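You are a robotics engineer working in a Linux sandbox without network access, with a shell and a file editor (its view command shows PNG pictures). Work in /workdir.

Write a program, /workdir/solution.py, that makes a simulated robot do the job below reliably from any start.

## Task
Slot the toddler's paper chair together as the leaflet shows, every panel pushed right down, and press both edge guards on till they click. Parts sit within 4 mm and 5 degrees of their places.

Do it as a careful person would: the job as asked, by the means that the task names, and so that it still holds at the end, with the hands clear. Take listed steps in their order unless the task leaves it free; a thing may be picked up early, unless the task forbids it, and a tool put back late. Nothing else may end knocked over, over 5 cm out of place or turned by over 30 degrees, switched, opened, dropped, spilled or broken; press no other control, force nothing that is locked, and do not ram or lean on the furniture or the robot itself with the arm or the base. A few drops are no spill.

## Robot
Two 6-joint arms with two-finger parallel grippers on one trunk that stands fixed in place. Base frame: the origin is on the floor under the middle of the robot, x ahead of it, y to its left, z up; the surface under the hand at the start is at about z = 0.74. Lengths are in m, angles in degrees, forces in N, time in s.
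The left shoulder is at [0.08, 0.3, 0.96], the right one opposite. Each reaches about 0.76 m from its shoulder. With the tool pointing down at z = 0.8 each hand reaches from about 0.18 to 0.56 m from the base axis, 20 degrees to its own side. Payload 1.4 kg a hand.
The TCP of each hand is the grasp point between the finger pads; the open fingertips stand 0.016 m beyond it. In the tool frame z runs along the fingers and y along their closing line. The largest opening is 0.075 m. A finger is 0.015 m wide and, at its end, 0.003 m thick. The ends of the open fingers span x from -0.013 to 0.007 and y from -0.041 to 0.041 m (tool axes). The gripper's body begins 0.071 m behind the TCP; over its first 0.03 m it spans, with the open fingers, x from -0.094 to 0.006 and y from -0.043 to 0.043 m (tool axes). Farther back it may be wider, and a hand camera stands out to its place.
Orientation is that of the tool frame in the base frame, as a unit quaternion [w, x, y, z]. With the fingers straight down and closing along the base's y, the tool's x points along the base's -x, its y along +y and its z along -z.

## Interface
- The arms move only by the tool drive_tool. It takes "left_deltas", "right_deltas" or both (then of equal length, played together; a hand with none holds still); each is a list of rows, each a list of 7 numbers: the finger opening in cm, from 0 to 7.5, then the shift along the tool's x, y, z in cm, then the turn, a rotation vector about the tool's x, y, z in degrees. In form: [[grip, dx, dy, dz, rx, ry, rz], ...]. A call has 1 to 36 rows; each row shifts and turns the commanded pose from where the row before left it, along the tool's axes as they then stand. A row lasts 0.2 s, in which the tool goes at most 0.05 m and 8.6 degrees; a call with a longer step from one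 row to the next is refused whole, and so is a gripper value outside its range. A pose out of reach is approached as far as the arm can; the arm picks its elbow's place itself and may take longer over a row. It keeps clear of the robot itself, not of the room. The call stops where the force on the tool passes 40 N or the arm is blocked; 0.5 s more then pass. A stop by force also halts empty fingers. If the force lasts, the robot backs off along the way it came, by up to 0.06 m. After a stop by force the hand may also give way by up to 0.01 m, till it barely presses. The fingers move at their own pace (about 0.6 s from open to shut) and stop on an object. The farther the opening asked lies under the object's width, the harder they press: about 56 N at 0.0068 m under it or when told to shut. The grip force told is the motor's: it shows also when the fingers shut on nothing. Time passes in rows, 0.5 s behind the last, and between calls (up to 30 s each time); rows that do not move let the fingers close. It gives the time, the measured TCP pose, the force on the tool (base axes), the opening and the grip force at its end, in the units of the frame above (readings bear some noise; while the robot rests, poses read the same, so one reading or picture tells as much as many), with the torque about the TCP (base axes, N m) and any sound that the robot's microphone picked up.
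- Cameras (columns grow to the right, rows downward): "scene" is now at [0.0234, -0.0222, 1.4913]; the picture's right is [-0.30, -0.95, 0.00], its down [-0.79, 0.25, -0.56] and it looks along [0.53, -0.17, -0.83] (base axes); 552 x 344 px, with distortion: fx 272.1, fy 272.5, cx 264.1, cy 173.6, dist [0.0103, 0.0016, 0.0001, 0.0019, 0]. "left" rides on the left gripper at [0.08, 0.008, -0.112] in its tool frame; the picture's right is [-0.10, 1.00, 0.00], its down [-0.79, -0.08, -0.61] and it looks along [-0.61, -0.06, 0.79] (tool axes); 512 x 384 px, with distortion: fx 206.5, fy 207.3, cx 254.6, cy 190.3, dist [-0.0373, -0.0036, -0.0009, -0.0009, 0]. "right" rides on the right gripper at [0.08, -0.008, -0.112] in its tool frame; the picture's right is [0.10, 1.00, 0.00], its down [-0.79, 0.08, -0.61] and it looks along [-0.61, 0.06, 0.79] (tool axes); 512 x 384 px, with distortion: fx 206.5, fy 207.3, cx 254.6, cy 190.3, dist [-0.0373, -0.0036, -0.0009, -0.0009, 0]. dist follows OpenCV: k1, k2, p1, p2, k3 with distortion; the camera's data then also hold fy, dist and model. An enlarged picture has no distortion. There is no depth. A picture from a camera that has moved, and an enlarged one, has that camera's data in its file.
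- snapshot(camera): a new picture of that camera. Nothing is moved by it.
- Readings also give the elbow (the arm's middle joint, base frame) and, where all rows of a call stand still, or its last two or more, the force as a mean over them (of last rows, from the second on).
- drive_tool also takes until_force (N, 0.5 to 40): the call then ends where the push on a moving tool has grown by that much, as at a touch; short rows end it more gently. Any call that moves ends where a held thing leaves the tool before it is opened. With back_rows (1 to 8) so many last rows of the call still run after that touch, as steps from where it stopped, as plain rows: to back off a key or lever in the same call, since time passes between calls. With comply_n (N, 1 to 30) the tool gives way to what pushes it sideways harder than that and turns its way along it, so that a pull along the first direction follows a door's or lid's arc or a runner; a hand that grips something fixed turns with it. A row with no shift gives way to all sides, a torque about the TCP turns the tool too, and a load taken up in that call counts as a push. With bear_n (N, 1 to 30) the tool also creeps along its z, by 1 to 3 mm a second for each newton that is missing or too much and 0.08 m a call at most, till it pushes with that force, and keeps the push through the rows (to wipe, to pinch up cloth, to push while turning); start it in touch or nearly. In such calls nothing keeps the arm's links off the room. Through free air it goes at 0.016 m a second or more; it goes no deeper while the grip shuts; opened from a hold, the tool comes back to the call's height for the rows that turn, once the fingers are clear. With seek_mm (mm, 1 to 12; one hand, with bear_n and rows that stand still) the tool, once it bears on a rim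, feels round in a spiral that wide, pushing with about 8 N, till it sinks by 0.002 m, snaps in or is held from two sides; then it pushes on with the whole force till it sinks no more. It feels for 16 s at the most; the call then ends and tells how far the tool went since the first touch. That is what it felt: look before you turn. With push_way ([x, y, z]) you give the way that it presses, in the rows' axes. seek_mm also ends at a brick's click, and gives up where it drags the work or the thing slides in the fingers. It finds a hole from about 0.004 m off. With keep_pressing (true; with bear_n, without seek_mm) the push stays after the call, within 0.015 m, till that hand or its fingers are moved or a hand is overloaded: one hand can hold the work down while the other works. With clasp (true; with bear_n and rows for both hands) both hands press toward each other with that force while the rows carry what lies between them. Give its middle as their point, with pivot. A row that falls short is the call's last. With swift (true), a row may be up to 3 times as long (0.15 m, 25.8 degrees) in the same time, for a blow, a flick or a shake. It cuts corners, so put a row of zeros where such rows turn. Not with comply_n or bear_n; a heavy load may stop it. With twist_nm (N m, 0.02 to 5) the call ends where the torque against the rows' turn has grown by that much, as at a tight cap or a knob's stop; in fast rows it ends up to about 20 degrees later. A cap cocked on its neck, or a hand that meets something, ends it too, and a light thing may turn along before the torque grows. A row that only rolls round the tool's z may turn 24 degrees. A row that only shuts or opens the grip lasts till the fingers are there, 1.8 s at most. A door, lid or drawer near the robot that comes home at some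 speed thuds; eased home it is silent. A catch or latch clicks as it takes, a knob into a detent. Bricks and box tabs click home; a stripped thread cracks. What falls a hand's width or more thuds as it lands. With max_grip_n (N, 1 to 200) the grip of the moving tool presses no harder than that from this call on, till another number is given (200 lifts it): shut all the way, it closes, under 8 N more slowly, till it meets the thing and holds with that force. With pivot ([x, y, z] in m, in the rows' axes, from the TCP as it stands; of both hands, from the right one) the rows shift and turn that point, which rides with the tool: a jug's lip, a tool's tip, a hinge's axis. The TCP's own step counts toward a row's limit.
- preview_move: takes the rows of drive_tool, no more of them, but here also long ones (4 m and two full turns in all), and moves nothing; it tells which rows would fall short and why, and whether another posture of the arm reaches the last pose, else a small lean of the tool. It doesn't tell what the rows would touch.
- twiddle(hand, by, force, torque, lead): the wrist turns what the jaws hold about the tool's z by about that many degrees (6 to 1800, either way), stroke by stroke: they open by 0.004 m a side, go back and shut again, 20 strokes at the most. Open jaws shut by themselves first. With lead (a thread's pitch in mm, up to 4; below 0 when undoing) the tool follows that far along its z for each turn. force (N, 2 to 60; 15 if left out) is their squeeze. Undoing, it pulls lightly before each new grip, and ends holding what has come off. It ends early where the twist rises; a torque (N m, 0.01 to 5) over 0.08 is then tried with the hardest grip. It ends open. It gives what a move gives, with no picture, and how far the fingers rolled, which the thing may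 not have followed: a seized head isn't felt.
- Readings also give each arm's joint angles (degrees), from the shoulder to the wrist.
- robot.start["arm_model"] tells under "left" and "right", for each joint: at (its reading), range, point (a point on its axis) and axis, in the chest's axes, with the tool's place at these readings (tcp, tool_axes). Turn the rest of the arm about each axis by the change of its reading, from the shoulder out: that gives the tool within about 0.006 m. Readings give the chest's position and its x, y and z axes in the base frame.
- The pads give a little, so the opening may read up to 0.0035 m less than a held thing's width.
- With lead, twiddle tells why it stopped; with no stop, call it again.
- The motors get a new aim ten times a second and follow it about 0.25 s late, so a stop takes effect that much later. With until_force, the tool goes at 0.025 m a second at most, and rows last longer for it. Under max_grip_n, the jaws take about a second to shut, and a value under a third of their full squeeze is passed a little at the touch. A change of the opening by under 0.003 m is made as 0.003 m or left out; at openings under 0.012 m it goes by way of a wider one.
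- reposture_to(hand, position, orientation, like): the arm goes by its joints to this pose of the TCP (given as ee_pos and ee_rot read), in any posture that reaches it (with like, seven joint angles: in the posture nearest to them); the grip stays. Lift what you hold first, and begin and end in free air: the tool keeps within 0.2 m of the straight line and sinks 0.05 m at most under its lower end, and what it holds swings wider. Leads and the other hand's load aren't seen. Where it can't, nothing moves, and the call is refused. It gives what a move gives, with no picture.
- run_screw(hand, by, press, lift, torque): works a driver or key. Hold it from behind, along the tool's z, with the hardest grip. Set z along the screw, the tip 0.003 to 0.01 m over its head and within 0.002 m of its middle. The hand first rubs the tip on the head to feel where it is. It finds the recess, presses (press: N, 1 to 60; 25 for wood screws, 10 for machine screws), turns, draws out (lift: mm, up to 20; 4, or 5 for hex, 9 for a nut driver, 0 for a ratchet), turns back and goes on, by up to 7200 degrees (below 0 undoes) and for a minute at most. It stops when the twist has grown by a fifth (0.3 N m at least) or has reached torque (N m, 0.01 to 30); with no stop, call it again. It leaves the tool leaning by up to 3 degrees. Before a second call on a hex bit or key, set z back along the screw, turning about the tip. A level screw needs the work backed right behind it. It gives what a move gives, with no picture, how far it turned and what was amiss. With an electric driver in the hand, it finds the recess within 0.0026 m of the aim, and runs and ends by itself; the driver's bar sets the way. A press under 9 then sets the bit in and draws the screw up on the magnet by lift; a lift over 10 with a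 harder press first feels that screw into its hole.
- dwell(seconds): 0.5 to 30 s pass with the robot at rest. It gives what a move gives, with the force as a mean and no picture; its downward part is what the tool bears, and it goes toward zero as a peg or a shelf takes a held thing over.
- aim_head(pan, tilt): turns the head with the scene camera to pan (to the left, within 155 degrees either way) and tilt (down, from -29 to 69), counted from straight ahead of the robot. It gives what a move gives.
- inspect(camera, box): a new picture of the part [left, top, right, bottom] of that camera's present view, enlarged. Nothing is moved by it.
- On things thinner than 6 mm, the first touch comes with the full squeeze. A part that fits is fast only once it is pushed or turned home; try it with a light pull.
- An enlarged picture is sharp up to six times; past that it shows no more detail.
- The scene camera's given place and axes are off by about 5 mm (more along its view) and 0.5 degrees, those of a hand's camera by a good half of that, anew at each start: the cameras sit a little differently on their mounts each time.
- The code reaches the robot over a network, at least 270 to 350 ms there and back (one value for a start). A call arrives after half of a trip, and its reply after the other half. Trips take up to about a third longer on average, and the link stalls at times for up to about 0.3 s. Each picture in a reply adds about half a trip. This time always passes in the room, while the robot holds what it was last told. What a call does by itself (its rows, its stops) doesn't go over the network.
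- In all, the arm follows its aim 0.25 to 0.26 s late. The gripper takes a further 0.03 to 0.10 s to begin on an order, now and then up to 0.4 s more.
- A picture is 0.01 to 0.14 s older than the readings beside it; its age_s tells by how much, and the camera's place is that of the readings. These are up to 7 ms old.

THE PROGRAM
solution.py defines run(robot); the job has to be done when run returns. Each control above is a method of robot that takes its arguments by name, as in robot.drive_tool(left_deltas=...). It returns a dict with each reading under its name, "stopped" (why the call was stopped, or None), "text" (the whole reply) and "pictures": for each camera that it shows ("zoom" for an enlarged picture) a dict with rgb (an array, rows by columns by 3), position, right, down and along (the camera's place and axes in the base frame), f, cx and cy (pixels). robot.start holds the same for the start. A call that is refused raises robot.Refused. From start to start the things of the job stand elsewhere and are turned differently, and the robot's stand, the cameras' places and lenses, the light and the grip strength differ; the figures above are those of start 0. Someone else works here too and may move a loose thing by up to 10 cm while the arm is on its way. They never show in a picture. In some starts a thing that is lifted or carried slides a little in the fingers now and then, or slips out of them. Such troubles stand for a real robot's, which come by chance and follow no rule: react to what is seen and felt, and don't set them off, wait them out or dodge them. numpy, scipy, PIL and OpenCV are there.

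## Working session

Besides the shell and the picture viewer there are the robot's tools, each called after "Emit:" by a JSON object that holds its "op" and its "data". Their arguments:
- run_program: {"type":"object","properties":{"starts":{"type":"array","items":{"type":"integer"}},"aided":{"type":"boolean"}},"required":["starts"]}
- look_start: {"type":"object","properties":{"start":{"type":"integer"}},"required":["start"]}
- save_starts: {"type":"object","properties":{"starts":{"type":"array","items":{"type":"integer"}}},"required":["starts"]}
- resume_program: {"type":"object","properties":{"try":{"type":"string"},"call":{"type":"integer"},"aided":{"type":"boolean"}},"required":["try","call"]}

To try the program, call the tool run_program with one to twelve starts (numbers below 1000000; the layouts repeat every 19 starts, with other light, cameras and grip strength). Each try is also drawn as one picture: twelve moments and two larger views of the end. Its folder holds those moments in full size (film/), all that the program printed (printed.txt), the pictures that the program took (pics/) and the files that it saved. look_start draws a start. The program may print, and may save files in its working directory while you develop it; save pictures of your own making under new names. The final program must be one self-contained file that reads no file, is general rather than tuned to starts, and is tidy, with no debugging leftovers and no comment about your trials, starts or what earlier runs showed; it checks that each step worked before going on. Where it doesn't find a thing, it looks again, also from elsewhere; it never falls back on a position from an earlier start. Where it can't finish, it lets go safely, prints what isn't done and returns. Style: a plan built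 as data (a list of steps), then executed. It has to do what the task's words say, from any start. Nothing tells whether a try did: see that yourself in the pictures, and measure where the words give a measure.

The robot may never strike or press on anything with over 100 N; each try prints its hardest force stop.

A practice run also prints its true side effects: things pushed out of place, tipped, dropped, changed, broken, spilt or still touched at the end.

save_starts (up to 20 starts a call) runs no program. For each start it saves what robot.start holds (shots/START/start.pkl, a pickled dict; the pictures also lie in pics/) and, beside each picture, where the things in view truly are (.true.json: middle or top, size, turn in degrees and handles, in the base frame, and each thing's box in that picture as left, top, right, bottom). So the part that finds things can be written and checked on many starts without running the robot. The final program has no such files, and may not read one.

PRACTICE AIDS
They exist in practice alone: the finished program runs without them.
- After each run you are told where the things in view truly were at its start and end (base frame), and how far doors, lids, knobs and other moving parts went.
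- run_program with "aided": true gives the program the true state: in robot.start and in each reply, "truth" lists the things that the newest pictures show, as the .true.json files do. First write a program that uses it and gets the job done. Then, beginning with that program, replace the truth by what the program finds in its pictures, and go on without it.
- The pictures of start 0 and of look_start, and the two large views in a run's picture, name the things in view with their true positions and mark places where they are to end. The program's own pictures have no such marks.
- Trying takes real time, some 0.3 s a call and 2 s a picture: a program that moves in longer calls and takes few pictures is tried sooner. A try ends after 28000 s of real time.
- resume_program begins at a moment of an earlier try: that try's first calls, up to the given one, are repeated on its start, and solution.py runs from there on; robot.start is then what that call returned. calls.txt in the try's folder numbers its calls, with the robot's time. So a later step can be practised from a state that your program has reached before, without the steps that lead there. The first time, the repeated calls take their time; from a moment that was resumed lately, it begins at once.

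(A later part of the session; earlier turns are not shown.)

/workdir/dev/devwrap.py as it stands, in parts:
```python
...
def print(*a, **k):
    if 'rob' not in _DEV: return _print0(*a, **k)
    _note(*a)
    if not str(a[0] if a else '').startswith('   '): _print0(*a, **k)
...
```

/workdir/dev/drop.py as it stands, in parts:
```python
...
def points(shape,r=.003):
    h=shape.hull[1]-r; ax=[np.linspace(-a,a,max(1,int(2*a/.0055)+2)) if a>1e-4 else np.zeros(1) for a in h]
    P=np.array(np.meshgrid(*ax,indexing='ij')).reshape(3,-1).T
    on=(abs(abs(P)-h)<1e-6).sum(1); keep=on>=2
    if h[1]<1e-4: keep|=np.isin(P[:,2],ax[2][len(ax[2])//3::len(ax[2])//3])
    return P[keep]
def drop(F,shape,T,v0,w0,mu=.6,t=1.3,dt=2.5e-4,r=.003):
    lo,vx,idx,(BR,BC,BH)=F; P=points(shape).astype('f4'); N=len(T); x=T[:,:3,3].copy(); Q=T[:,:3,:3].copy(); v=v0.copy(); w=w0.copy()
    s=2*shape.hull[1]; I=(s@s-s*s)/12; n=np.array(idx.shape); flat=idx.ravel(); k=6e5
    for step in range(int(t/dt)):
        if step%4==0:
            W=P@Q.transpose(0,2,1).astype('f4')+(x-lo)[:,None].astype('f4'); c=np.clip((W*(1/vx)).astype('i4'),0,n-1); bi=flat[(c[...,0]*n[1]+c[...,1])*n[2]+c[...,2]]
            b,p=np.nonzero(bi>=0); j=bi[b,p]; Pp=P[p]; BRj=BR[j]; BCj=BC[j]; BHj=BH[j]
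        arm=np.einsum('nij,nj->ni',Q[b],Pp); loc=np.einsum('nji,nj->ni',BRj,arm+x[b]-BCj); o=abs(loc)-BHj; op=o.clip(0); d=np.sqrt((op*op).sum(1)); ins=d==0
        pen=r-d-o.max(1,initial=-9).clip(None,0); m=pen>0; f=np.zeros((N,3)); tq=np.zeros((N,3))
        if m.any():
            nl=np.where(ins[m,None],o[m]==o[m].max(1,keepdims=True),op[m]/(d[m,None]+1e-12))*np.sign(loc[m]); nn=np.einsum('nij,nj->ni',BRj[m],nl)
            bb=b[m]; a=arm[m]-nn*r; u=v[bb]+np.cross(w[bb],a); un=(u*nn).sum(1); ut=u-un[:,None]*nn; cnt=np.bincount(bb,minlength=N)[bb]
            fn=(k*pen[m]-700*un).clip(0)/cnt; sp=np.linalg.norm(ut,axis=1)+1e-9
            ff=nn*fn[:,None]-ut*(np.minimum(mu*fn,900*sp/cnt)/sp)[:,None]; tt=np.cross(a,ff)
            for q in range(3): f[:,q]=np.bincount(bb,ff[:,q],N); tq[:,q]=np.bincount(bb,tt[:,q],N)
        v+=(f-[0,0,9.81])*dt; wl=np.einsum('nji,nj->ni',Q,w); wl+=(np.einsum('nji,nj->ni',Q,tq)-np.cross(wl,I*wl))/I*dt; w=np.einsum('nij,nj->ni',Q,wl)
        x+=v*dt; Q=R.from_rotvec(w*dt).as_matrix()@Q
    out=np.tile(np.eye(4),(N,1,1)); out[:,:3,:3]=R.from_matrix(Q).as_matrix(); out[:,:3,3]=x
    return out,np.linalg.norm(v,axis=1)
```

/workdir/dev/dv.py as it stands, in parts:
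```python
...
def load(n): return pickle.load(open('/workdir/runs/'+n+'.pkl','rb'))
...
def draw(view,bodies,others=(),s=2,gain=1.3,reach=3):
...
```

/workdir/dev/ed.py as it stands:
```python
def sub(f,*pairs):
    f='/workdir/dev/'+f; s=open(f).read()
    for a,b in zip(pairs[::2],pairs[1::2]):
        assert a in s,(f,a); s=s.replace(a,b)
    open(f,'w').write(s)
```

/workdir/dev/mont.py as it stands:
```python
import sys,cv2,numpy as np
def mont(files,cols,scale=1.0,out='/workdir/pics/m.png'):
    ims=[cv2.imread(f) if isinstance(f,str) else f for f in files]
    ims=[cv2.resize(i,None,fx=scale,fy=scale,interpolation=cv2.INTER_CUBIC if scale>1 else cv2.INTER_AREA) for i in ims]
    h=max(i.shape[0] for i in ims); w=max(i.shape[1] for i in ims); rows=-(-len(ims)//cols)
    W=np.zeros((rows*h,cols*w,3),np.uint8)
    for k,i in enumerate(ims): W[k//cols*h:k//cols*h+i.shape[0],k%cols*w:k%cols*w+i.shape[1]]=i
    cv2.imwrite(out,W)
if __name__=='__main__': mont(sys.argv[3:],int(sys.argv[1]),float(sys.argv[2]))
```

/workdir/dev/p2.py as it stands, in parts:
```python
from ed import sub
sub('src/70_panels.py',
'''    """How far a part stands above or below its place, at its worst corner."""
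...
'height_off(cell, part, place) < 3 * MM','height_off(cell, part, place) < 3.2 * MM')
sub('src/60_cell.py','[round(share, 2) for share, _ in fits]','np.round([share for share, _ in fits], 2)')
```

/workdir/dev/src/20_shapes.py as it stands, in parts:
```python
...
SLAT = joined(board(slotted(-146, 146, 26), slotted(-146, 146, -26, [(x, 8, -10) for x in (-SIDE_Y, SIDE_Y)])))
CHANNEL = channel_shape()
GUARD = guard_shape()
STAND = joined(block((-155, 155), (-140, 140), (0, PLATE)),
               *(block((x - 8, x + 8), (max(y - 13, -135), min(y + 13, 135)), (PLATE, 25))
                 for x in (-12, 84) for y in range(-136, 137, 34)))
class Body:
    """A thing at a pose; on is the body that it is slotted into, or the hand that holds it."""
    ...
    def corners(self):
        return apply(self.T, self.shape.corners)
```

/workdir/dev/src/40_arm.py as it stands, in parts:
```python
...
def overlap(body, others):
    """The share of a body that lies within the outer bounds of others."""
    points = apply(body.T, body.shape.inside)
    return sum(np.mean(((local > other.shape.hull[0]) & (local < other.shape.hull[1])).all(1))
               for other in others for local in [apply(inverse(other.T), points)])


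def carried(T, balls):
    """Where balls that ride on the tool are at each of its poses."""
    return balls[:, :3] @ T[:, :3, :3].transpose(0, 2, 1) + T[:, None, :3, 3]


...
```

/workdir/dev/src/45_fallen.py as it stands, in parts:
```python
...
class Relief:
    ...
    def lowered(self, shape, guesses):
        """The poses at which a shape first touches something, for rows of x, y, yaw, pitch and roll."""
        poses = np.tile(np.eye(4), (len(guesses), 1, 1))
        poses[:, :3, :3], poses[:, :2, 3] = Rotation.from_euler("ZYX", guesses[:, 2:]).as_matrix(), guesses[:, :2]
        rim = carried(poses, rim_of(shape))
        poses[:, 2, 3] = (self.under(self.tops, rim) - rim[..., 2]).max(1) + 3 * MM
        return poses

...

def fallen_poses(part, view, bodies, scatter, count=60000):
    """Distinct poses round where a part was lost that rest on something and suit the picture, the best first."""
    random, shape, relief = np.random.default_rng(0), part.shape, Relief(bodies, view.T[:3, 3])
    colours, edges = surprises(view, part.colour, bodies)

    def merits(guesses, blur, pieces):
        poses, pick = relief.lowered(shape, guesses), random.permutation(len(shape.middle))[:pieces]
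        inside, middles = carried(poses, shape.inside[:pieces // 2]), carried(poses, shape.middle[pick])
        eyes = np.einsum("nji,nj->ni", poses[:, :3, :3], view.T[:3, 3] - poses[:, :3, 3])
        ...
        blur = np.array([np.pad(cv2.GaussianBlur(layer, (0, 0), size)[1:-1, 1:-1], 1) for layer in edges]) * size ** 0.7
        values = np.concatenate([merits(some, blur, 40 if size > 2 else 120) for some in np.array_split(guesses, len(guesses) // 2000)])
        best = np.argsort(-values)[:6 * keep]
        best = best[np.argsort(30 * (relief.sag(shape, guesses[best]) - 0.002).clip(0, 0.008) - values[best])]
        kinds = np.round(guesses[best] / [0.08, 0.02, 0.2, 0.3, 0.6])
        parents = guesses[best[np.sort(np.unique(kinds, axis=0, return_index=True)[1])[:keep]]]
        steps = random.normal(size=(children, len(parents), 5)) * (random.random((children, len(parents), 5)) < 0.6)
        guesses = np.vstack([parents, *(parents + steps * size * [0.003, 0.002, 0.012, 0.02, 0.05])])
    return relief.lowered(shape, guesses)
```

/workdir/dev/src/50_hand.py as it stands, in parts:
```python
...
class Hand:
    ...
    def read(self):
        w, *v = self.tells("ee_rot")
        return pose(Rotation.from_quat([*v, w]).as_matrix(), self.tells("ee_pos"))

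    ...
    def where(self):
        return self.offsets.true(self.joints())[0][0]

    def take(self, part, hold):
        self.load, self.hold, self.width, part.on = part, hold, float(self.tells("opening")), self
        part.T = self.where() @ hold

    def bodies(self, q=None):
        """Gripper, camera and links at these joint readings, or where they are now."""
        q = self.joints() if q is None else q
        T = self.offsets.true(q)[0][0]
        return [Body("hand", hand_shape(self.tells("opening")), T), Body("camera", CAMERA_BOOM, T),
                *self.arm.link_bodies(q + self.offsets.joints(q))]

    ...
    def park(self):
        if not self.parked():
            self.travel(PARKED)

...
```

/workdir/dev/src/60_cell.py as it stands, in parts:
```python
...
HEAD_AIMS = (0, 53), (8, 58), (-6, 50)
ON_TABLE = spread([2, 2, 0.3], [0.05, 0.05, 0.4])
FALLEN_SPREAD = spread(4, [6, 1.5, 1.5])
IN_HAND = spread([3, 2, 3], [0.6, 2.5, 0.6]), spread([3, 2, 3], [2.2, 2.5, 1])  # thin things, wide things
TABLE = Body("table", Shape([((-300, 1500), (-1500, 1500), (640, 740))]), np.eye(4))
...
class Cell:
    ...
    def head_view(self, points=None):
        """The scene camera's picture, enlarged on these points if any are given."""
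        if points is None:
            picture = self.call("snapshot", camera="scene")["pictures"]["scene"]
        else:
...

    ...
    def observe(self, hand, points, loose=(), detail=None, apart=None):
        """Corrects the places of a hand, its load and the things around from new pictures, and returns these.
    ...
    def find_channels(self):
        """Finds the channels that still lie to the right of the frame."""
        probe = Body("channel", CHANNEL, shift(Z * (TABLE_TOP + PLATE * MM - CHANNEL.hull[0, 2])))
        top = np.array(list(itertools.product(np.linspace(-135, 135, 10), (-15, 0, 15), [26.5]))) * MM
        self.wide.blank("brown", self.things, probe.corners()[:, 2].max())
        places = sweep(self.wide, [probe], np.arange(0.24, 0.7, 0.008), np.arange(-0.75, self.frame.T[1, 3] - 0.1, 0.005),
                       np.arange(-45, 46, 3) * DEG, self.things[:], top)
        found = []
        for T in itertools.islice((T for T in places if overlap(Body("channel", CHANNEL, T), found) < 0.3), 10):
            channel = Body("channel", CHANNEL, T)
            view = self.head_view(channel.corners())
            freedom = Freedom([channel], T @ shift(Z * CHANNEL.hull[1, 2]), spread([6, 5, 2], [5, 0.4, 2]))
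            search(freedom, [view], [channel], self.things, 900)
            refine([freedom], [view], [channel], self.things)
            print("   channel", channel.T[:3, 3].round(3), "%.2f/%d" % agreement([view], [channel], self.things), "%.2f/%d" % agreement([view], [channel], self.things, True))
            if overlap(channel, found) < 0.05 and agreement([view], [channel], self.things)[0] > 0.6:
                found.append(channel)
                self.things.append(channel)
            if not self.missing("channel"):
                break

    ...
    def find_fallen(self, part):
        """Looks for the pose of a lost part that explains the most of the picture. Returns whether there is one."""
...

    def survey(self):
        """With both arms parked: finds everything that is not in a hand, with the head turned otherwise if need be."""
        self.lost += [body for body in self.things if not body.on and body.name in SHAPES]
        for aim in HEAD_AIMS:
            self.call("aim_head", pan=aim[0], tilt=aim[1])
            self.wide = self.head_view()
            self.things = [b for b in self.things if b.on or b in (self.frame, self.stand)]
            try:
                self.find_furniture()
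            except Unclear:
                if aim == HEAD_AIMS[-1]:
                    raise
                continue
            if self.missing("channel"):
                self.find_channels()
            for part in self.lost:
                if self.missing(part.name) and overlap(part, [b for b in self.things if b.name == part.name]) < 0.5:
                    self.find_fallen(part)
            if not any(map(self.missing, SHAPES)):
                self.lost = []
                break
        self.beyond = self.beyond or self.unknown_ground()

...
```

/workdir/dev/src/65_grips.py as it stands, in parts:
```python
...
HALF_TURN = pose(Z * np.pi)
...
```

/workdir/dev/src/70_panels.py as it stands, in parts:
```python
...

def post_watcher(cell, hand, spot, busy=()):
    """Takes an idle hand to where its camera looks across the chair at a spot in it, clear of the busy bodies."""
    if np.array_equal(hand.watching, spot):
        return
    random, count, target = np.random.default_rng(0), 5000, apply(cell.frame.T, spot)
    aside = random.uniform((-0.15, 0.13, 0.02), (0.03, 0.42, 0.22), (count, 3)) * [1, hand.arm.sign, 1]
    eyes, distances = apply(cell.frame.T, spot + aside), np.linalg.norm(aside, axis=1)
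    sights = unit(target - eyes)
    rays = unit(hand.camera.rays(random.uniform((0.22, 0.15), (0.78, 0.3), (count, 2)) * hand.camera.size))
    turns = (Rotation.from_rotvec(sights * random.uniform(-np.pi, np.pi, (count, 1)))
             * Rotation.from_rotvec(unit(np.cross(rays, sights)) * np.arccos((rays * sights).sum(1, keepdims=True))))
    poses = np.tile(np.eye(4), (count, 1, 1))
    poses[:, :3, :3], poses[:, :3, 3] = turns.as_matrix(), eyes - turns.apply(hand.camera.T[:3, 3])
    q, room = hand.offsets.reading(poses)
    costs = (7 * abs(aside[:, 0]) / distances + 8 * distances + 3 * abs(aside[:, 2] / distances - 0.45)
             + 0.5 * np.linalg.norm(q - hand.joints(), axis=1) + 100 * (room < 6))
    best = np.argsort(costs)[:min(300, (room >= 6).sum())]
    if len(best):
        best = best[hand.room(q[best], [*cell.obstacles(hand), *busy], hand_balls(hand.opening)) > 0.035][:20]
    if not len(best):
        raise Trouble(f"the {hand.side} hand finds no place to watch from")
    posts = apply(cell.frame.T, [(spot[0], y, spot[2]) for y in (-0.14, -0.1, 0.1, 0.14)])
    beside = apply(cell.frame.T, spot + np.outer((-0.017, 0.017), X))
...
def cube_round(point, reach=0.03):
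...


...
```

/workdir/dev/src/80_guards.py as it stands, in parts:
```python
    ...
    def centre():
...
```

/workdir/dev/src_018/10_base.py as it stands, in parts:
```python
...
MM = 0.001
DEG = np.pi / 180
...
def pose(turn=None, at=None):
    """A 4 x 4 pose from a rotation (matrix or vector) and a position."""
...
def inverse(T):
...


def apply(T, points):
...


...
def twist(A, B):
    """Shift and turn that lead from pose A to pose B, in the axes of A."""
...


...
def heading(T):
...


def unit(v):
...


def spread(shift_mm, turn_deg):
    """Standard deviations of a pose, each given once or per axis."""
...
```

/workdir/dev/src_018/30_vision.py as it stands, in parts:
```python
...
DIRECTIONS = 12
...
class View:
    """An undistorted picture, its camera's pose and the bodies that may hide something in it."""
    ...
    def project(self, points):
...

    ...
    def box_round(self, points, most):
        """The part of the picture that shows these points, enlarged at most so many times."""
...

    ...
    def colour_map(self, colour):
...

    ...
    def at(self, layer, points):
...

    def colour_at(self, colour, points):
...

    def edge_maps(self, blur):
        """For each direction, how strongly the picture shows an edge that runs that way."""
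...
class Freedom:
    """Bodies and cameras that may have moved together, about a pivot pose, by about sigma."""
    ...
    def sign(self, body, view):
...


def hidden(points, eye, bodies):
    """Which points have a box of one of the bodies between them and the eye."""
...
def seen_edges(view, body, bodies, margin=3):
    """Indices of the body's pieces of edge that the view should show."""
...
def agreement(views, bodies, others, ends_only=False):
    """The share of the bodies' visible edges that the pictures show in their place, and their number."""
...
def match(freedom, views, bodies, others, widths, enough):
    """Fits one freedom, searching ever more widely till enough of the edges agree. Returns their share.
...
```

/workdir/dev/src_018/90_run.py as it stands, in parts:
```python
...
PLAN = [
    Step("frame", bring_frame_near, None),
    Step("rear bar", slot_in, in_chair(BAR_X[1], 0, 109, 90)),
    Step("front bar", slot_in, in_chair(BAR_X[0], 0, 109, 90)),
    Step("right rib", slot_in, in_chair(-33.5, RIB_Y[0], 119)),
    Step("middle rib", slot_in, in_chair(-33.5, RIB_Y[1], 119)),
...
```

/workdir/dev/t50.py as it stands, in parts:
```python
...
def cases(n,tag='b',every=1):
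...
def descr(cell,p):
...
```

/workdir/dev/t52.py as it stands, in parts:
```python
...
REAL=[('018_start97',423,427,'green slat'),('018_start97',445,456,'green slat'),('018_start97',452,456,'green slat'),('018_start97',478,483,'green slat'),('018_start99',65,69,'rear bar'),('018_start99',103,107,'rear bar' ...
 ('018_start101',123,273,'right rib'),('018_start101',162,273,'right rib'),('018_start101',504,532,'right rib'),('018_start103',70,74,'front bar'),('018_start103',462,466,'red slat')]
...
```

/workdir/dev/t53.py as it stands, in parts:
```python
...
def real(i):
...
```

View /workdir/pics/m.png

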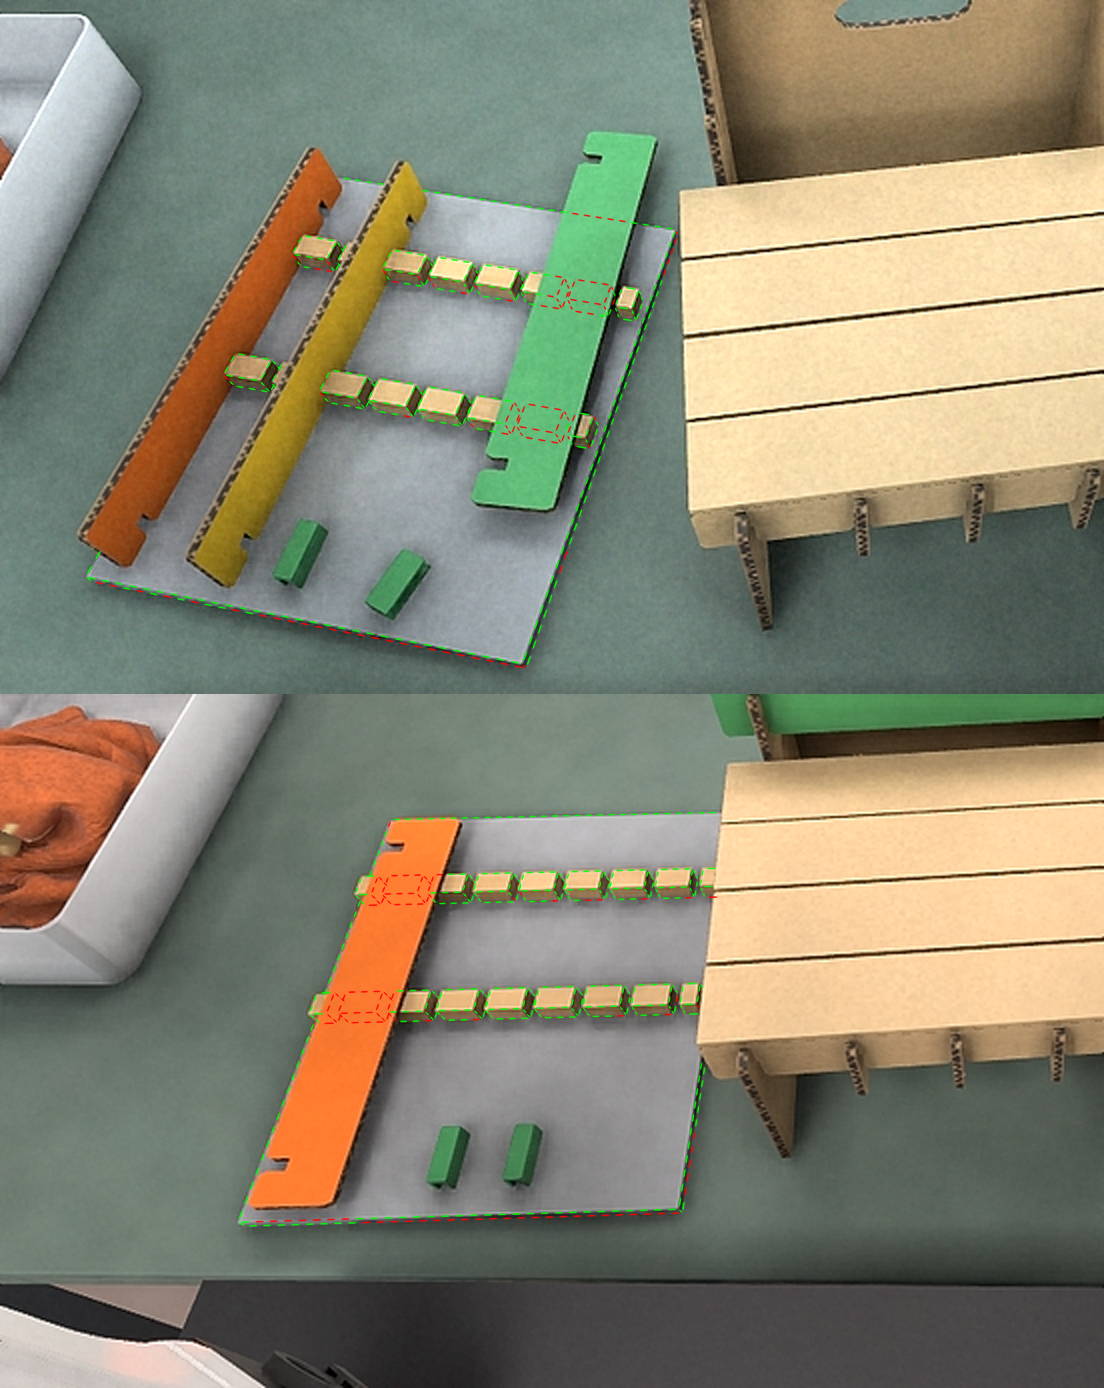

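```bash
cd /workdir/dev; cat > synth.py <<'E'
"""crude renderer (dev only)"""
from t50 import *
import dv
BASE=dict(brown=(215,178,130),green=(80,165,105),yellow=(215,180,40),red=(235,120,45),grey=(135,135,140),table=(90,110,100))
def render(T,f,centre,size,bodies,seed=0,ss=1):
    rng=np.random.default_rng(seed); W,H=size; u,v=np.meshgrid(np.arange(W),np.arange(H)); eye=T[:3,3]
    rays=np.stack([(u-centre[0])/f,(v-centre[1])/f,np.ones_like(u,float)],-1)@T[:3,:3].T
    depth=np.where(rays[...,2]<0,(.74-eye[2])/rays[...,2],9); img=np.tile(np.array(BASE['table'],float),(H,W,1))
    for b in bodies:
        e=apply(inverse(b.T),eye)
        for box in b.shape.boxes:
            c=(apply(b.T,list(itertools.product(*box.T)))-eye)@T[:3,:3]
            if c[:,2].max()<.02: continue
            p=f*c[:,:2]/np.maximum(c[:,2:],.01)+centre; (x0,y0),(x1,y1)=np.clip([p.min(0),p.max(0)+2],0,size).astype(int)
            if x1<=x0 or y1<=y0: continue
            s=slice(y0,y1),slice(x0,x1); r=rays[s]@b.T[:3,:3]+1e-9; a,bb=(box[0]-e)/r,(box[1]-e)/r; lo=np.minimum(a,bb); t=lo.max(2); hit=(t<np.maximum(a,bb).min(2))&(t<depth[s])&(t>0)
            ax=lo.argmax(2)[hit]; n=-np.sign(r[hit][np.arange(len(ax)),ax])[:,None]*b.T[:3,:3].T[ax]; P=eye+rays[s][hit]*t[hit][:,None]
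            rim=(box[1]-box[0])[ax]>.0095 if b.shape not in(STAND,GUARD) else np.zeros(len(ax),bool)
            col=np.tile(np.array(BASE['brown' if b.shape is STAND and box[1,2]>.02 else b.colour],float),(len(ax),1)); col[rim]=np.array(BASE['brown'])*rng.choice([.35,.8],(rim.sum(),1))
            sh=(.55+.35*n[:,2]-.12*n[:,0]+.05*n[:,1])*(1-.3*np.exp(-(P[:,2]-.74)/.04)*(1-abs(n[:,2])))
            img[s][hit]=col*sh[:,None]; depth[s][hit]=t[hit]
    return np.uint8((cv2.GaussianBlur(img,(0,0),.7)+rng.normal(size=img.shape)*2.5).clip(0,255))
def head(cell,bodies,points=None):
    t=53*DEG; R=np.c_[-Y,[-np.sin(t),0,-np.cos(t)],[np.cos(t),0,-np.sin(t)]]; T=pose(R,[.03,0,1.495]); f,c,size=272.,np.array([276,172.]),np.array([552,344])
    if points is not None:
        l,tp,r,b=View(dict(f=f,cx=c[0],cy=c[1],rgb=np.zeros((344,552,3),'u1')),T).box_round(points,6); k=552/(r-l); f,c=f*k,(c-[l,tp])*k
    return View(dict(f=f,cx=c[0],cy=c[1],rgb=render(T,f,c,size,bodies)),T@pose(np.array([1,-1,1])*.0004))
def handcam(hand,bodies):
    T=hand.where()@hand.camera.T; c=hand.camera
    return View(dict(f=c.f,cx=c.centre[0],cy=c.centre[1],rgb=render(T,c.f,c.centre,c.size,bodies)),T,hand.bodies()[:1])
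def apart(shape,A,B):
    return min(np.linalg.norm(apply(A,shape.corners)-apply(B@w,shape.corners),axis=1).max() for w in(np.eye(4),HALF_TURN))
def unmock():
    for f in('30_vision',): exec(compile(open('/workdir/dev/src/%s.py'%f).read().split('def agreement')[1].join(['def agreement','']),f,'exec'),vars(dv))
E
cat > t54.py <<'E'
"""finder on synthetic landings: t54.py every layouts..."""
from synth import *
tot=collections.Counter(); t0=time.time(); ims=[]
for n in map(int,sys.argv[2:]):
    land=pickle.load(open('/tmp/land_b_%d.pkl'%n,'rb'))
    for j,k,cell,p in cases(n,every=int(sys.argv[1])):
        unmock(); all_=cell.things[:]; E=p.T; known=[b for b in all_ if b is not p and b.shape is not GUARD]
        cell.things=known[:]; cell.head_view=lambda points=None:head(cell,all_,points)
        lost=Body(p.name,p.shape,land[j][2],p.colour)
        with contextlib.redirect_stdout(io.StringIO()) as o: ok=cell.find_fallen(lost,.07)
        d=apart(p.shape,E,cell.things[-1].T) if ok else 9; r='none' if not ok else 'good' if d<.008 else 'near' if d<.025 else 'wrong'; tot[r]+=1
        if r!='good':
            print(n,j,p.name,descr(cell,p),r,round(d*1e3),o.getvalue()[:90].strip(),flush=True); ims.append(draw(head(cell,all_,cube_round(E[:3,3],.13)),cell.things[-1:] if ok else [],known,1))
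        cell.things=all_
print(dict(tot),round(time.time()-t0)); pickle.dump(ims,open('/tmp/ims%s.pkl'%sys.argv[2],'wb'))
E
python3 - <<'E'
from ed import sub
s=open('src/60_cell.py').read()
a=s.index('    def fallen_poses'); b=s.index('    def survey')
s=s[:a]+'''    def find_fallen(self, part, scatter):
        """Looks round where a part was lost for the pose that explains the most. Returns whether there is one."""
        view = self.head_view(cube_round(part.T[:3, 3] * [1, 1, 0] + Z * 0.8, 0.13 + scatter) * [1, 1, 0.2] + Z * 0.64)
        places = [self.frame.T @ step.place for step in PLAN if step.part == part.name]
        probes = [Body(part.name, part.shape, T, part.colour) for T in places + fallen_poses(part, view, self.things, scatter)]

        def gain(probe, view, sigma):
            if match(Freedom([probe], probe.T, sigma), [view], [probe], self.things, (1,), 1) < 0.5:
                return -99
            shares, counts = np.transpose([agreement([view], bodies, bodies) for bodies in (self.things, self.things + [probe])])
            return np.diff((shares - 0.5) * counts)[0] - 50 * overlap(probe, [b for b in self.things if b.shape is part.shape])

        probes = sorted(probes, key=lambda probe: -gain(probe, view, FALLEN_SPREAD))[:5]
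        view = self.head_view(np.vstack([probe.corners() for probe in probes]))
        best, probe = max(((gain(probe, view, FALLEN_SPREAD / 2), probe) for probe in probes), key=lambda fit: fit[0])
        print("   fallen", part.name, round(best), "%.2f/%d" % agreement([view], [probe], self.things), probe.T[:3, 3].round(3), round(heading(probe.T) / DEG), probe.T[2, :3].round(2))
        if best > 8:
            highest = 0.02 if part.shape is SLAT else 0.01
            if any((abs(twist(T, probe.T)[:3]) < [0.008, 0.008, highest]).all() for T in places) and probe.T[2, 2] > 0.95:
                probe.on = self.frame
            self.things.append(probe)
        return best > 8

'''+s[b:]
s=s.replace("self.find_fallen(part)","self.find_fallen(part, scatter)").replace("for aim in HEAD_AIMS:","for aim, scatter in zip(HEAD_AIMS, (0.07, 0.11, 0.2)):")
open('src/60_cell.py','w').write(s)
sub('src/45_fallen.py','''    return relief.lowered(shape, guesses)
''','''    found = []
    for T in relief.lowered(shape, guesses):
        if all(np.linalg.norm(apply(T, shape.corners) - apply(other, shape.corners), axis=1).max() > 0.02 for other in found):
            found.append(T)
    return found[:14]
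''')
E
(timeout 560 python3 t54.py 3 0 2 4 > /tmp/l_a.txt 2>&1 &) ; timeout 560 python3 t54.py 3 1 3 5 > /tmp/l_b.txt 2>&1; sleep 15; cat /tmp/l_a.txt /tmp/l_b.txt | cut -c1-200
```

```text
0 3 rear bar stand low level lean [0.53 0.08 0.76] p-1 r-67 near 12 fallen rear bar 72 0.77/166 [0.526 0.075 0.771] 1 [-0.04 -0.93  0.37]
0 9 rear bar table low level flat [0.86 0.22 0.74] p0 r89 none 9000 fallen rear bar -99 0.26/168 [ 0.435 -0.09   0.849] 91 [-0.01 -0.02  1.  ]
0 12 right rib table low level lean [0.35 0.08 0.76] p1 r118 near 9 fallen right rib 88 0.89/158 [0.345 0.077 0.769] 7 [ 0.02  0.87 -0.49]
0 15 right rib table low level flat [0.34 0.08 0.76] p7 r96 near 15 fallen right rib 87 0.84/156 [0.335 0.077 0.767] 7 [ 0.09  0.98 -0.19]
0 21 channel table low level up [ 0.41 -0.32  0.77] p0 r0 wrong 74 fallen channel 33 0.62/288 [ 0.406 -0.318  0.768] -6 [-0.  0. -1.]
0 27 channel table low level up [ 0.32 -0.27  0.77] p0 r0 wrong 79 fallen channel 42 0.70/209 [ 0.329 -0.277  0.766] -5 [-0.    0.35 -0.94]
0 33 green slat stand low pitched lean [0.44 0.08 0.88] p50 r-67 none 9000 fallen green slat -99 0.42/121 [0.436 0.102 0.863] -95 [ 0.64  0.77 -0.08]
0 36 green slat stand low pitched lean [0.43 0.09 0.87] p44 r-69 wrong 72 fallen green slat 31 0.58/124 [0.406 0.067 0.916] -118 [ 0.71 -0.11  0.69]
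2 9 rear bar table mid pitched lean [0.39 0.17 0.9 ] p18 r-55 wrong 26 fallen rear bar 261 0.86/187 [0.381 0.168 0.908] -54 [ 0.38 -0.83  0.41]
2 15 left rib frame mid pitched up [0.33 0.02 0.89] p-15 r6 wrong 133 fallen left rib 15 0.71/83 [0.335 0.017 0.906] 1 [-0.64 -0.02 -0.77]
2 18 left rib table low level flat [0.32 0.12 0.74] p0 r90 none 9000 fallen left rib -99 0.16/95 [0.367 0.031 0.856] 9 [-0.01 -0.04  1.  ]
2 21 channel table low level up [ 0.4  -0.36  0.77] p0 r0 wrong 52 fallen channel 37 0.65/252 [ 0.395 -0.356  0.773] 4 [-0.01  0.96  0.28]
2 24 channel table low level up [ 0.39 -0.28  0.77] p0 r0 near 9 fallen channel 36 0.74/153 [ 0.393 -0.281  0.765] 28 [0.01 0.16 0.99]
2 27 channel table low level up [ 0.41 -0.26  0.77] p0 r0 wrong 53 fallen channel 36 0.65/245 [ 0.404 -0.253  0.774] 12 [0.01 0.96 0.28]
2 33 red slat stand low pitched lean [0.44 0.25 0.83] p29 r63 wrong 63 fallen red slat 38 0.78/116 [0.447 0.27  0.813] -72 [0.29 0.82 0.49]
4 3 rear bar table low level lean [0.37 0.13 0.78] p-2 r47 near 13 fallen rear bar 72 0.96/134 [0.366 0.129 0.788] 5 [-0.07  0.74  0.66]
4 12 middle rib table low level lean [0.44 0.15 0.76] p0 r112 near 14 fallen middle rib 77 0.92/133 [0.439 0.153 0.766] 16 [-0.02  0.91 -0.4 ]
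4 15 middle rib frame mid level lean [0.37 0.04 0.9 ] p-11 r23 near 19 fallen middle rib 65 0.85/151 [0.363 0.038 0.913] 27 [-0.23  0.37  0.9 ]
4 18 middle rib table low pitched up [0.41 0.12 0.84] p-49 r11 wrong 41 fallen middle rib 17 0.95/38 [0.393 0.123 0.849] 19 [-0.88  0.14  0.46]
4 24 channel table low pitched lean [ 0.37 -0.25  0.82] p-20 r-20 wrong 75 fallen channel 57 0.64/260 [ 0.372 -0.254  0.819] 35 [-0.34  0.32 -0.88]
4 27 channel table low pitched lean [ 0.38 -0.24  0.81] p-16 r66 none 9000 fallen channel -99 0.31/121 [ 0.335 -0.03   0.876] 95 [-0.    0.03  1.  ]
4 39 yellow slat table low pitched lean [0.42 0.16 0.86] p48 r-106 wrong 56 fallen yellow slat 79 0.87/120 [0.415 0.159 0.866] -38 [0.75 0.63 0.19]
{'good': 20, 'near': 7, 'none': 4, 'wrong': 11} 203
1 6 front bar table low level flat [0.18 0.09 0.74] p0 r89 none 9000 fallen front bar -99 0.09/170 [ 0.328 -0.09   0.849] 97 [-0.   -0.01  1.  ]
1 21 channel table low level up [ 0.56 -0.41  0.77] p0 r0 wrong 72 fallen channel 37 0.64/285 [ 0.561 -0.411  0.767] -4 [ 0.  0. -1.]
1 24 channel table low level up [ 0.42 -0.37  0.77] p0 r0 near 11 fallen channel 34 0.72/139 [ 0.425 -0.376  0.762] 65 [-0.01  0.14  0.99]
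3 15 right rib table low level lean [0.32 0.24 0.77] p0 r13 near 9 fallen right rib 31 0.89/81 [0.317 0.236 0.781] 11 [-0.02  0.23  0.97]
3 30 green slat stand low level flat [0.36 0.5  0.77] p0 r90 wrong 39 fallen green slat 49 0.82/103 [0.354 0.491 0.789] -1 [-0.03  0.9   0.44]
3 36 green slat table low level lean [0.39 0.27 0.76] p6 r107 wrong 59 fallen green slat 34 0.80/74 [0.41  0.281 0.762] 20 [ 0.08 -0.96  0.25]
3 39 green slat stand low level flat [0.41 0.28 0.77] p0 r90 wrong 55 fallen green slat 54 0.87/89 [0.414 0.286 0.764] 4 [ 0.04 -0.92  0.38]
5 18 left rib table low level flat [0.36 0.24 0.76] p6 r-87 near 9 fallen left rib 62 0.83/131 [0.353 0.242 0.761] -1 [ 0.09 -0.99  0.09]
5 21 channel table low level up [ 0.48 -0.23  0.77] p0 r0 wrong 73 fallen channel 41 0.63/296 [ 0.485 -0.226  0.767] 18 [ 0.  0. -1.]
5 39 red slat table low level flat [0.37 0.25 0.75] p0 r101 wrong 63 fallen red slat 27 0.70/88 [0.316 0.253 0.762] -12 [-0.02  0.77 -0.64]
{'good': 32, 'none': 1, 'wrong': 6, 'near': 3} 201
```

```bash
cd /workdir/dev; cat > src/45_fallen.py <<'E'
# ---------------------------------------------------------------- where a fallen part may lie

TABLE_TOP = 0.74
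GRID, GRID_SIZE = 0.003, (320, 600)
FALLEN_SPREAD = spread(3, [5, 1.2, 1.2])


def on_grid(points):
    return (points[..., :2] + [0, 0.9]) / GRID


def height_under(heights, points):
    columns, rows = np.moveaxis(np.int32(on_grid(points) + 0.5), -1, 0)
    return heights.take(rows * GRID_SIZE[0] + columns, mode="clip")


def box_corners(bodies):
    return [apply(body.T, list(itertools.product(*box.T))) for body in bodies for box in body.shape.boxes]


def paint(layer, pixels, value):
    cv2.fillConvexPoly(layer, cv2.convexHull(np.int32(pixels + 0.5)), value)


def relief(bodies):
    """How high the bodies stand, on a grid over the table."""
    heights = np.full(GRID_SIZE[::-1], TABLE_TOP, np.float32)
    for box in sorted(box_corners(bodies), key=lambda box: box[:, 2].max()):
        paint(heights, on_grid(box), box[:, 2].max())
    return heights


@functools.cache
def rim_of(shape):
    """Points close together along the outer edges of a part, 3 mm within it."""
    lines = [np.linspace(-half, half, int(half / 0.004) + 1) for half in shape.hull[1] - 3 * MM]
    return np.array([p for p in itertools.product(*lines) if sum(v in line[[0, -1]] for v, line in zip(p, lines)) > 1])


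def lowered(shape, heights, guesses):
    """The poses at which a part comes down on a relief, for rows of x, y, yaw, pitch and roll."""
    poses = np.tile(np.eye(4), (len(guesses), 1, 1))
    poses[:, :3, :3], poses[:, :2, 3] = Rotation.from_euler("ZYX", guesses[:, 2:]).as_matrix(), guesses[:, :2]
    rim = carried(poses, rim_of(shape))
    poses[:, 2, 3] = (height_under(heights, rim) - rim[..., 2]).max(1) + 3 * MM
    return poses


def direction(ways):
    return np.int32(np.arctan2(ways[..., 1], ways[..., 0]) * DIRECTIONS / np.pi + DIRECTIONS + 0.5) % DIRECTIONS


class Clues:
    """What a view shows of a part's colour, and of edges, that the known bodies do not explain."""

    def __init__(self, view, part, bodies, heights):
        self.view, self.shape, self.blurred = view, part.shape, {}
        expected, free = np.zeros(view.size[::-1], np.float32), np.pad(np.ones(view.size[::-1] - 2, np.float32), 1)
        for box in box_corners([body for body in bodies if body.colour == part.colour]):
            paint(expected, view.project(box), 1)
        for box in box_corners(view.covers):
            if (apply(inverse(view.T), box)[:, 2] > 0).all():
                paint(free, view.project(box), 0)
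        shown = view.colour_map(part.colour)
        self.colours = (shown * (1 - cv2.dilate(expected, None)) - 0.7 * (1 - shown)) * free
        self.edges = view.edge_maps(0) * free
        for body in bodies:
            index = seen_edges(view, body, bodies)
            ends = [view.project(apply(body.T, (body.shape.middle + s * body.shape.half)[index])) for s in (-1.2, 1.2)]
            for a, b, layer in zip(*np.int32(np.array(ends) + 0.5).tolist(), direction(ends[1] - ends[0])):
                for k in range(layer - 2, layer + 3):
                    cv2.line(self.edges[k % DIRECTIONS], a, b, 0, 2)
        eye, self.shade = view.T[:3, 3], heights  # below the shade a point is hidden
        for share in np.arange(0.2, 0.99, 0.005):
            toward_eye = np.c_[share * np.eye(2), (1 - share) * on_grid(eye)]
            nearer = cv2.warpAffine(heights, toward_eye, GRID_SIZE, flags=cv2.WARP_INVERSE_MAP)
            self.shade = np.maximum(self.shade, eye[2] + (nearer - eye[2]) / share)

    def merits(self, poses, blur, pick):
        """How well the part suits the clues at these poses, judged by some of its pieces of edge."""
        view, shape = self.view, self.shape
        if blur not in self.blurred:
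            self.blurred[blur] = np.array([cv2.GaussianBlur(layer, (0, 0), blur) * blur ** 0.7 for layer in self.edges])
        inside, middles = carried(poses, shape.inside[:len(pick) // 2]), carried(poses, shape.middle[pick])
        shown = [points[..., 2] > height_under(self.shade, points) - 4 * MM for points in (inside, middles)]
        eyes = np.einsum("nji,nj->ni", poses[:, :3, :3], view.T[:3, 3] - poses[:, :3, 3])
        facing = ((eyes @ shape.faces[pick].reshape(-1, 3).T).reshape(len(poses), -1, 2) > 0).any(2)
        pixels = view.project(middles)
        ways = view.project(carried(poses, (shape.middle + shape.half)[pick])) - pixels
        lengths = (np.linalg.norm(ways, axis=2) * np.linalg.norm(eyes, axis=1, keepdims=True) / (view.f * 0.004)).clip(0, 1)
        columns, rows = np.moveaxis(np.int32(pixels + 0.5).clip(0, view.size - 1), -1, 0)
        edges = (self.blurred[blur][direction(ways), rows, columns] - 0.05) * lengths * facing * shown[1]
        areas = abs(unit(eyes)) @ unit(1 / shape.hull[1])
        return 2 * edges.mean(1) + areas * (view.at(self.colours, inside) * shown[0]).mean(1)


def fallen_poses(part, views, bodies, scatter, count=60000):
    """Distinct poses round where a part was lost that rest on something and suit the pictures, the best first."""
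    random, shape, heights = np.random.default_rng(0), part.shape, relief(bodies)
    clues = [Clues(view, part, bodies, heights) for view in views]
    tips = np.array([[0, 0, 0, 0, 0], [0, 0, 0, 4, 0], [0, 0, 0, -4, 0], [0, 0, 0, 0, 15], [0, 0, 0, 0, -15]]) * DEG
    guesses = random.normal(size=(count, 5)) * [scatter, scatter, 8 * scatter, 0.45, 9] + [*part.T[:2, 3], heading(part.T), 0, 0]
    guesses[::2, 3], guesses[::3, 4] = 0, random.integers(4, size=count // 3) * np.pi / 2
    for blur, keep, children in ((4, 3000, 6), (3, 1000, 12), (2, 400, 20), (1.5, 200, 30), (1, 200, 0)):
        pick, values = random.permutation(len(shape.middle))[:40 if blur > 2 else 120], []
        for some in np.array_split(guesses, len(guesses) // 2000):
            poses = lowered(shape, heights, some)
            values += list(np.mean([clue.merits(poses, blur, pick) for clue in clues], axis=0))
        best = np.argsort(values)[-6 * keep:]
        levels = np.array([lowered(shape, heights, guesses[best] + tip)[:, 2, 3] for tip in tips])
        best = best[np.argsort(30 * (levels[0] - levels.min(0) - 2 * MM).clip(0, 0.008) - np.take(values, best))]
        kinds = np.round(guesses[best] / [0.08, 0.02, 0.2, 0.3, 0.6])
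        parents = guesses[best[np.sort(np.unique(kinds, axis=0, return_index=True)[1])[:keep]]]
        steps = random.normal(size=(children, len(parents), 5)) * (random.random((children, len(parents), 5)) < 0.6)
        guesses = np.vstack([parents, *(parents + steps * blur * [0.003, 0.002, 0.012, 0.02, 0.05])])
    found = []
    for T in lowered(shape, heights, guesses):
        if all(abs(apply(T, shape.corners) - apply(other, shape.corners)).max() > 0.02 for other in found):
            found.append(T)
    return found[:12]


def best_fit(part, poses, views, bodies):
    """The part at the pose near one of these where it explains the most edges, and how many more than without it."""
    def explained(things):
        share, count = agreement(views, things, things)
        return (share - 0.6) * count

    fits, plain = [], explained(bodies)
    for T in poses:
        probe = Body(part.name, part.shape, T, part.colour)
        share = match(Freedom([probe], T, FALLEN_SPREAD), views, [probe], bodies, (1,), 1)
        inside = apply(probe.T, probe.shape.inside)
        painted = np.concatenate([view.colour_at(part.colour, inside)[~hidden(inside, view.T[:3, 3], bodies + view.covers)] for view in views])
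        if share > 0.5 and painted.sum() > 0.4 * len(painted) and overlap(probe, [b for b in bodies if b.shape is part.shape]) < 0.3:
            fits.append((explained(bodies + [probe]) - plain, probe))
    return max(fits, key=lambda fit: fit[0], default=(0, None))


E
python3 - <<'E'
from ed import sub
s=open('src/60_cell.py').read()
a=s.index('    def find_fallen'); b=s.index('    def survey')
s=s[:a]+'''    def find_fallen(self, part, scatter):
        """Looks round where a part was lost, then closely with the head and the nearer hand."""
        places = [self.frame.T @ step.place for step in PLAN if step.part == part.name]
        views = [self.head_view(cube_round(np.r_[part.T[:2, 3], 0.8], np.array([0.13 + scatter, 0.13 + scatter, 0.04])))]
        gain, probe = best_fit(part, places + fallen_poses(part, views, self.things, scatter), views, self.things)
        print("   glimpsed", part.name, round(gain), probe and probe.T[:3, 3].round(3))
        if gain < 4:
            return
        spot = apply(inverse(self.frame.T), probe.T[:3, 3])
        hand = self.left if spot[1] > -0.03 else self.right
        with contextlib.suppress(Trouble):
            post_watcher(self, hand, spot, self.things + [probe], 0.8)
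            self.things.append(probe)
            try:
                views = self.observe(hand, cube_round(probe.T[:3, 3], 0.02 + abs(probe.T[:3, 0]) * 0.15), apart=probe)
            finally:
                self.things.remove(probe)
        gain, probe = best_fit(part, [probe.T, *places, *fallen_poses(probe, views, self.things, 0.025, 30000)], views, self.things)
        print("   fallen", part.name, round(gain), probe and ("%.2f/%d" % agreement(views, [probe], self.things), probe.T[:3, 3].round(3), round(heading(probe.T) / DEG), probe.T[2, :3].round(2)))
        hand.park()
        if gain > 8:
            near = [0.008, 0.008, 0.02 if part.shape is SLAT else 0.01]
            if probe.T[2, 2] > 0.95 and any((abs(twist(T, probe.T)[:3]) < near).all() for T in places):
                probe.on = self.frame
            self.things.append(probe)

'''+s[b:]
s=s.replace("FALLEN_SPREAD = spread(4, [6, 1.5, 1.5])\n","")
open('src/60_cell.py','w').write(s)
sub('src/70_panels.py','def post_watcher(cell, hand, spot, busy=()):','def post_watcher(cell, hand, spot, busy=(), steep=0.45):',
'(0.03, 0.42, 0.22), (count, 3))','(0.03, 0.42, 0.22 + steep - 0.45), (count, 3))','3 * abs(aside[:, 2] / distances - 0.45)','7 * steep * abs(aside[:, 2] / distances - steep)')
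sub('t54.py','''        lost=Body''','''        cell.observe=lambda hand,points,**k:[handcam(hand,all_),head(cell,all_,points)]
        lost=Body''','ok=cell.find_fallen(lost,.07)','cell.find_fallen(lost,.07) or len(cell.things)>len(known) or cell.find_fallen(lost,.2); ok=len(cell.things)>len(known)',"o.getvalue()[:90].strip()","o.getvalue().strip().split('\\n')[-1][:100]")
E
(timeout 570 python3 t54.py 3 0 2  > /tmp/l_a.txt 2>&1 &) ; timeout 570 python3 t54.py 3 3 4 > /tmp/l_b.txt 2>&1; sleep 20; cat /tmp/l_a.txt /tmp/l_b.txt | cut -c1-220
```

```text
0 27 channel table low level up [ 0.32 -0.27  0.77] p0 r0 near 8    fallen channel 43 ('0.70/245', array([ 0.317, -0.265,  0.764]), -5, array([-0.  , -0.12,  0.99]))
2 18 left rib table low level flat [0.32 0.12 0.74] p0 r90 none 9000    glimpsed left rib 0 None
{'good': 26, 'near': 1, 'none': 1} 268
3 36 green slat table low level lean [0.39 0.27 0.76] p6 r107 wrong 65    fallen green slat 62 ('0.72/195', array([0.425, 0.285, 0.769]), 19, array([ 0.11, -0.95,  0.3 ]))
4 21 channel table low level up [ 0.42 -0.23  0.77] p0 r0 near 9    fallen channel 45 ('0.78/237', array([ 0.416, -0.228,  0.763]), -7, array([-0.  , -0.12,  0.99]))
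4 24 channel table low pitched lean [ 0.37 -0.25  0.82] p-20 r-20 wrong 72    fallen channel 61 ('0.63/442', array([ 0.371, -0.253,  0.821]), 34, array([-0.35,  0.33, -0.87]))
4 33 yellow slat table low level lean [0.35 0.16 0.76] p0 r122 wrong 53    fallen yellow slat 76 ('0.81/159', array([0.355, 0.163, 0.756]), 0, array([-0.01, -0.84,  0.54]))
{'good': 24, 'wrong': 3, 'near': 1} 270
```

```bash
cd /workdir/dev; python3 - <<'E'
from ed import sub
sub('src/60_cell.py','''        gain, probe = best_fit(part, [probe.T, *places, *fallen_poses(probe, views, self.things, 0.025, 30000)], views, self.things)
''','''        poses = [probe.T, *fallen_poses(probe, views, self.things, 0.025, 30000)]
        turned = [T @ pose(X * roll * DEG) for T in poses[:3] for roll in ((90, 180, 270) if part.shape is CHANNEL else [180])]
        gain, probe = best_fit(part, places + poses + turned, views, self.things)
''')
E
cat > t55.py <<'E'
from t53 import *
for i in map(int,sys.argv[1:]) if sys.argv[1:] else range(len(REAL)):
    cell,part,view,t=real(i); t0=time.time(); g,p=best_fit(part,fallen_poses(part,[view],cell.things,.07),[view],cell.things)
    if p is None: print(i,'none'); continue
    g2,p2=best_fit(part,fallen_poses(part,[view],cell.things+[p],.07),[view],cell.things+[p])
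    print(i,REAL[i][::3],'gain',round(g),'%.2f/%d'%agreement([view],[p],cell.things),'d',((p.T[:3,3]-t['centre'])*1e3).round(),'tilt',round(t['tilt']),round(np.degrees(np.arccos(abs(p.T[2,2])))),'false gain',round(g2),'%.1fs'%(time.time()-t0),flush=True)
E
(timeout 570 python3 t55.py > /tmp/l_a.txt 2>&1 &) ; timeout 570 python3 t54.py 3 4 > /tmp/l_b.txt 2>&1; sleep 5; cat /tmp/l_a.txt /tmp/l_b.txt | cut -c1-220
```

```text
0 ('018_start97', 'green slat') gain 24 0.92/93 d [6. 2. 0.] tilt 0 2 false gain 15 6.7s
1 ('018_start97', 'green slat') gain 44 0.93/91 d [ 4. -1.  5.] tilt 0 1 false gain 0 6.1s
2 ('018_start97', 'green slat') gain 34 0.82/108 d [ -8. -16.  34.] tilt 0 11 false gain 0 6.1s
3 ('018_start97', 'green slat') gain 54 0.76/125 d [3. 1. 1.] tilt 90 90 false gain 0 6.5s
4 ('018_start99', 'rear bar') gain 34 0.86/121 d [-4.  5. -0.] tilt 43 43 false gain -10 6.2s
5 ('018_start99', 'rear bar') gain 46 0.92/146 d [-3.  5. -0.] tilt 27 27 false gain 2 6.6s
6 ('018_start99', 'rear bar') gain 46 0.94/136 d [-5.  5.  3.] tilt 32 32 false gain 4 7.0s
7 none
8 ('018_start99', 'yellow slat') gain 27 0.82/118 d [-15.  -4.  19.] tilt 0 7 false gain -4 6.8s
9 none
10 ('018_start101', 'right rib') gain 27 0.79/145 d [-0. -0.  1.] tilt 0 3 false gain -6 6.3s
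11 ('018_start101', 'right rib') gain 28 0.79/145 d [ 2.  0. -1.] tilt 0 3 false gain 0 6.5s
12 ('018_start101', 'right rib') gain 33 0.80/148 d [-1.  1.  0.] tilt 0 1 false gain -12 6.2s
13 ('018_start103', 'front bar') gain 52 0.86/184 d [-3. -1. 11.] tilt 0 1 false gain -10 6.9s
14 ('018_start103', 'red slat') gain 74 0.93/124 d [2. 3. 2.] tilt 90 88 false gain 1 5.9s
4 21 channel table low level up [ 0.42 -0.23  0.77] p0 r0 near 9    fallen channel 49 ('0.80/237', array([ 0.416, -0.228,  0.763]), -7, array([-0.  , -0.12,  0.99]))
4 33 yellow slat table low level lean [0.35 0.16 0.76] p0 r122 wrong 53    fallen yellow slat 76 ('0.81/159', array([0.355, 0.163, 0.756]), 0, array([-0.01, -0.84,  0.54]))
{'good': 12, 'near': 1, 'wrong': 1} 131
```

```bash
cd /workdir/dev; python3 - <<'E'
import pickle
from mont import mont
mont(pickle.load(open('/tmp/ims4.pkl','rb')),2)
E
```

```text
(no output)
```

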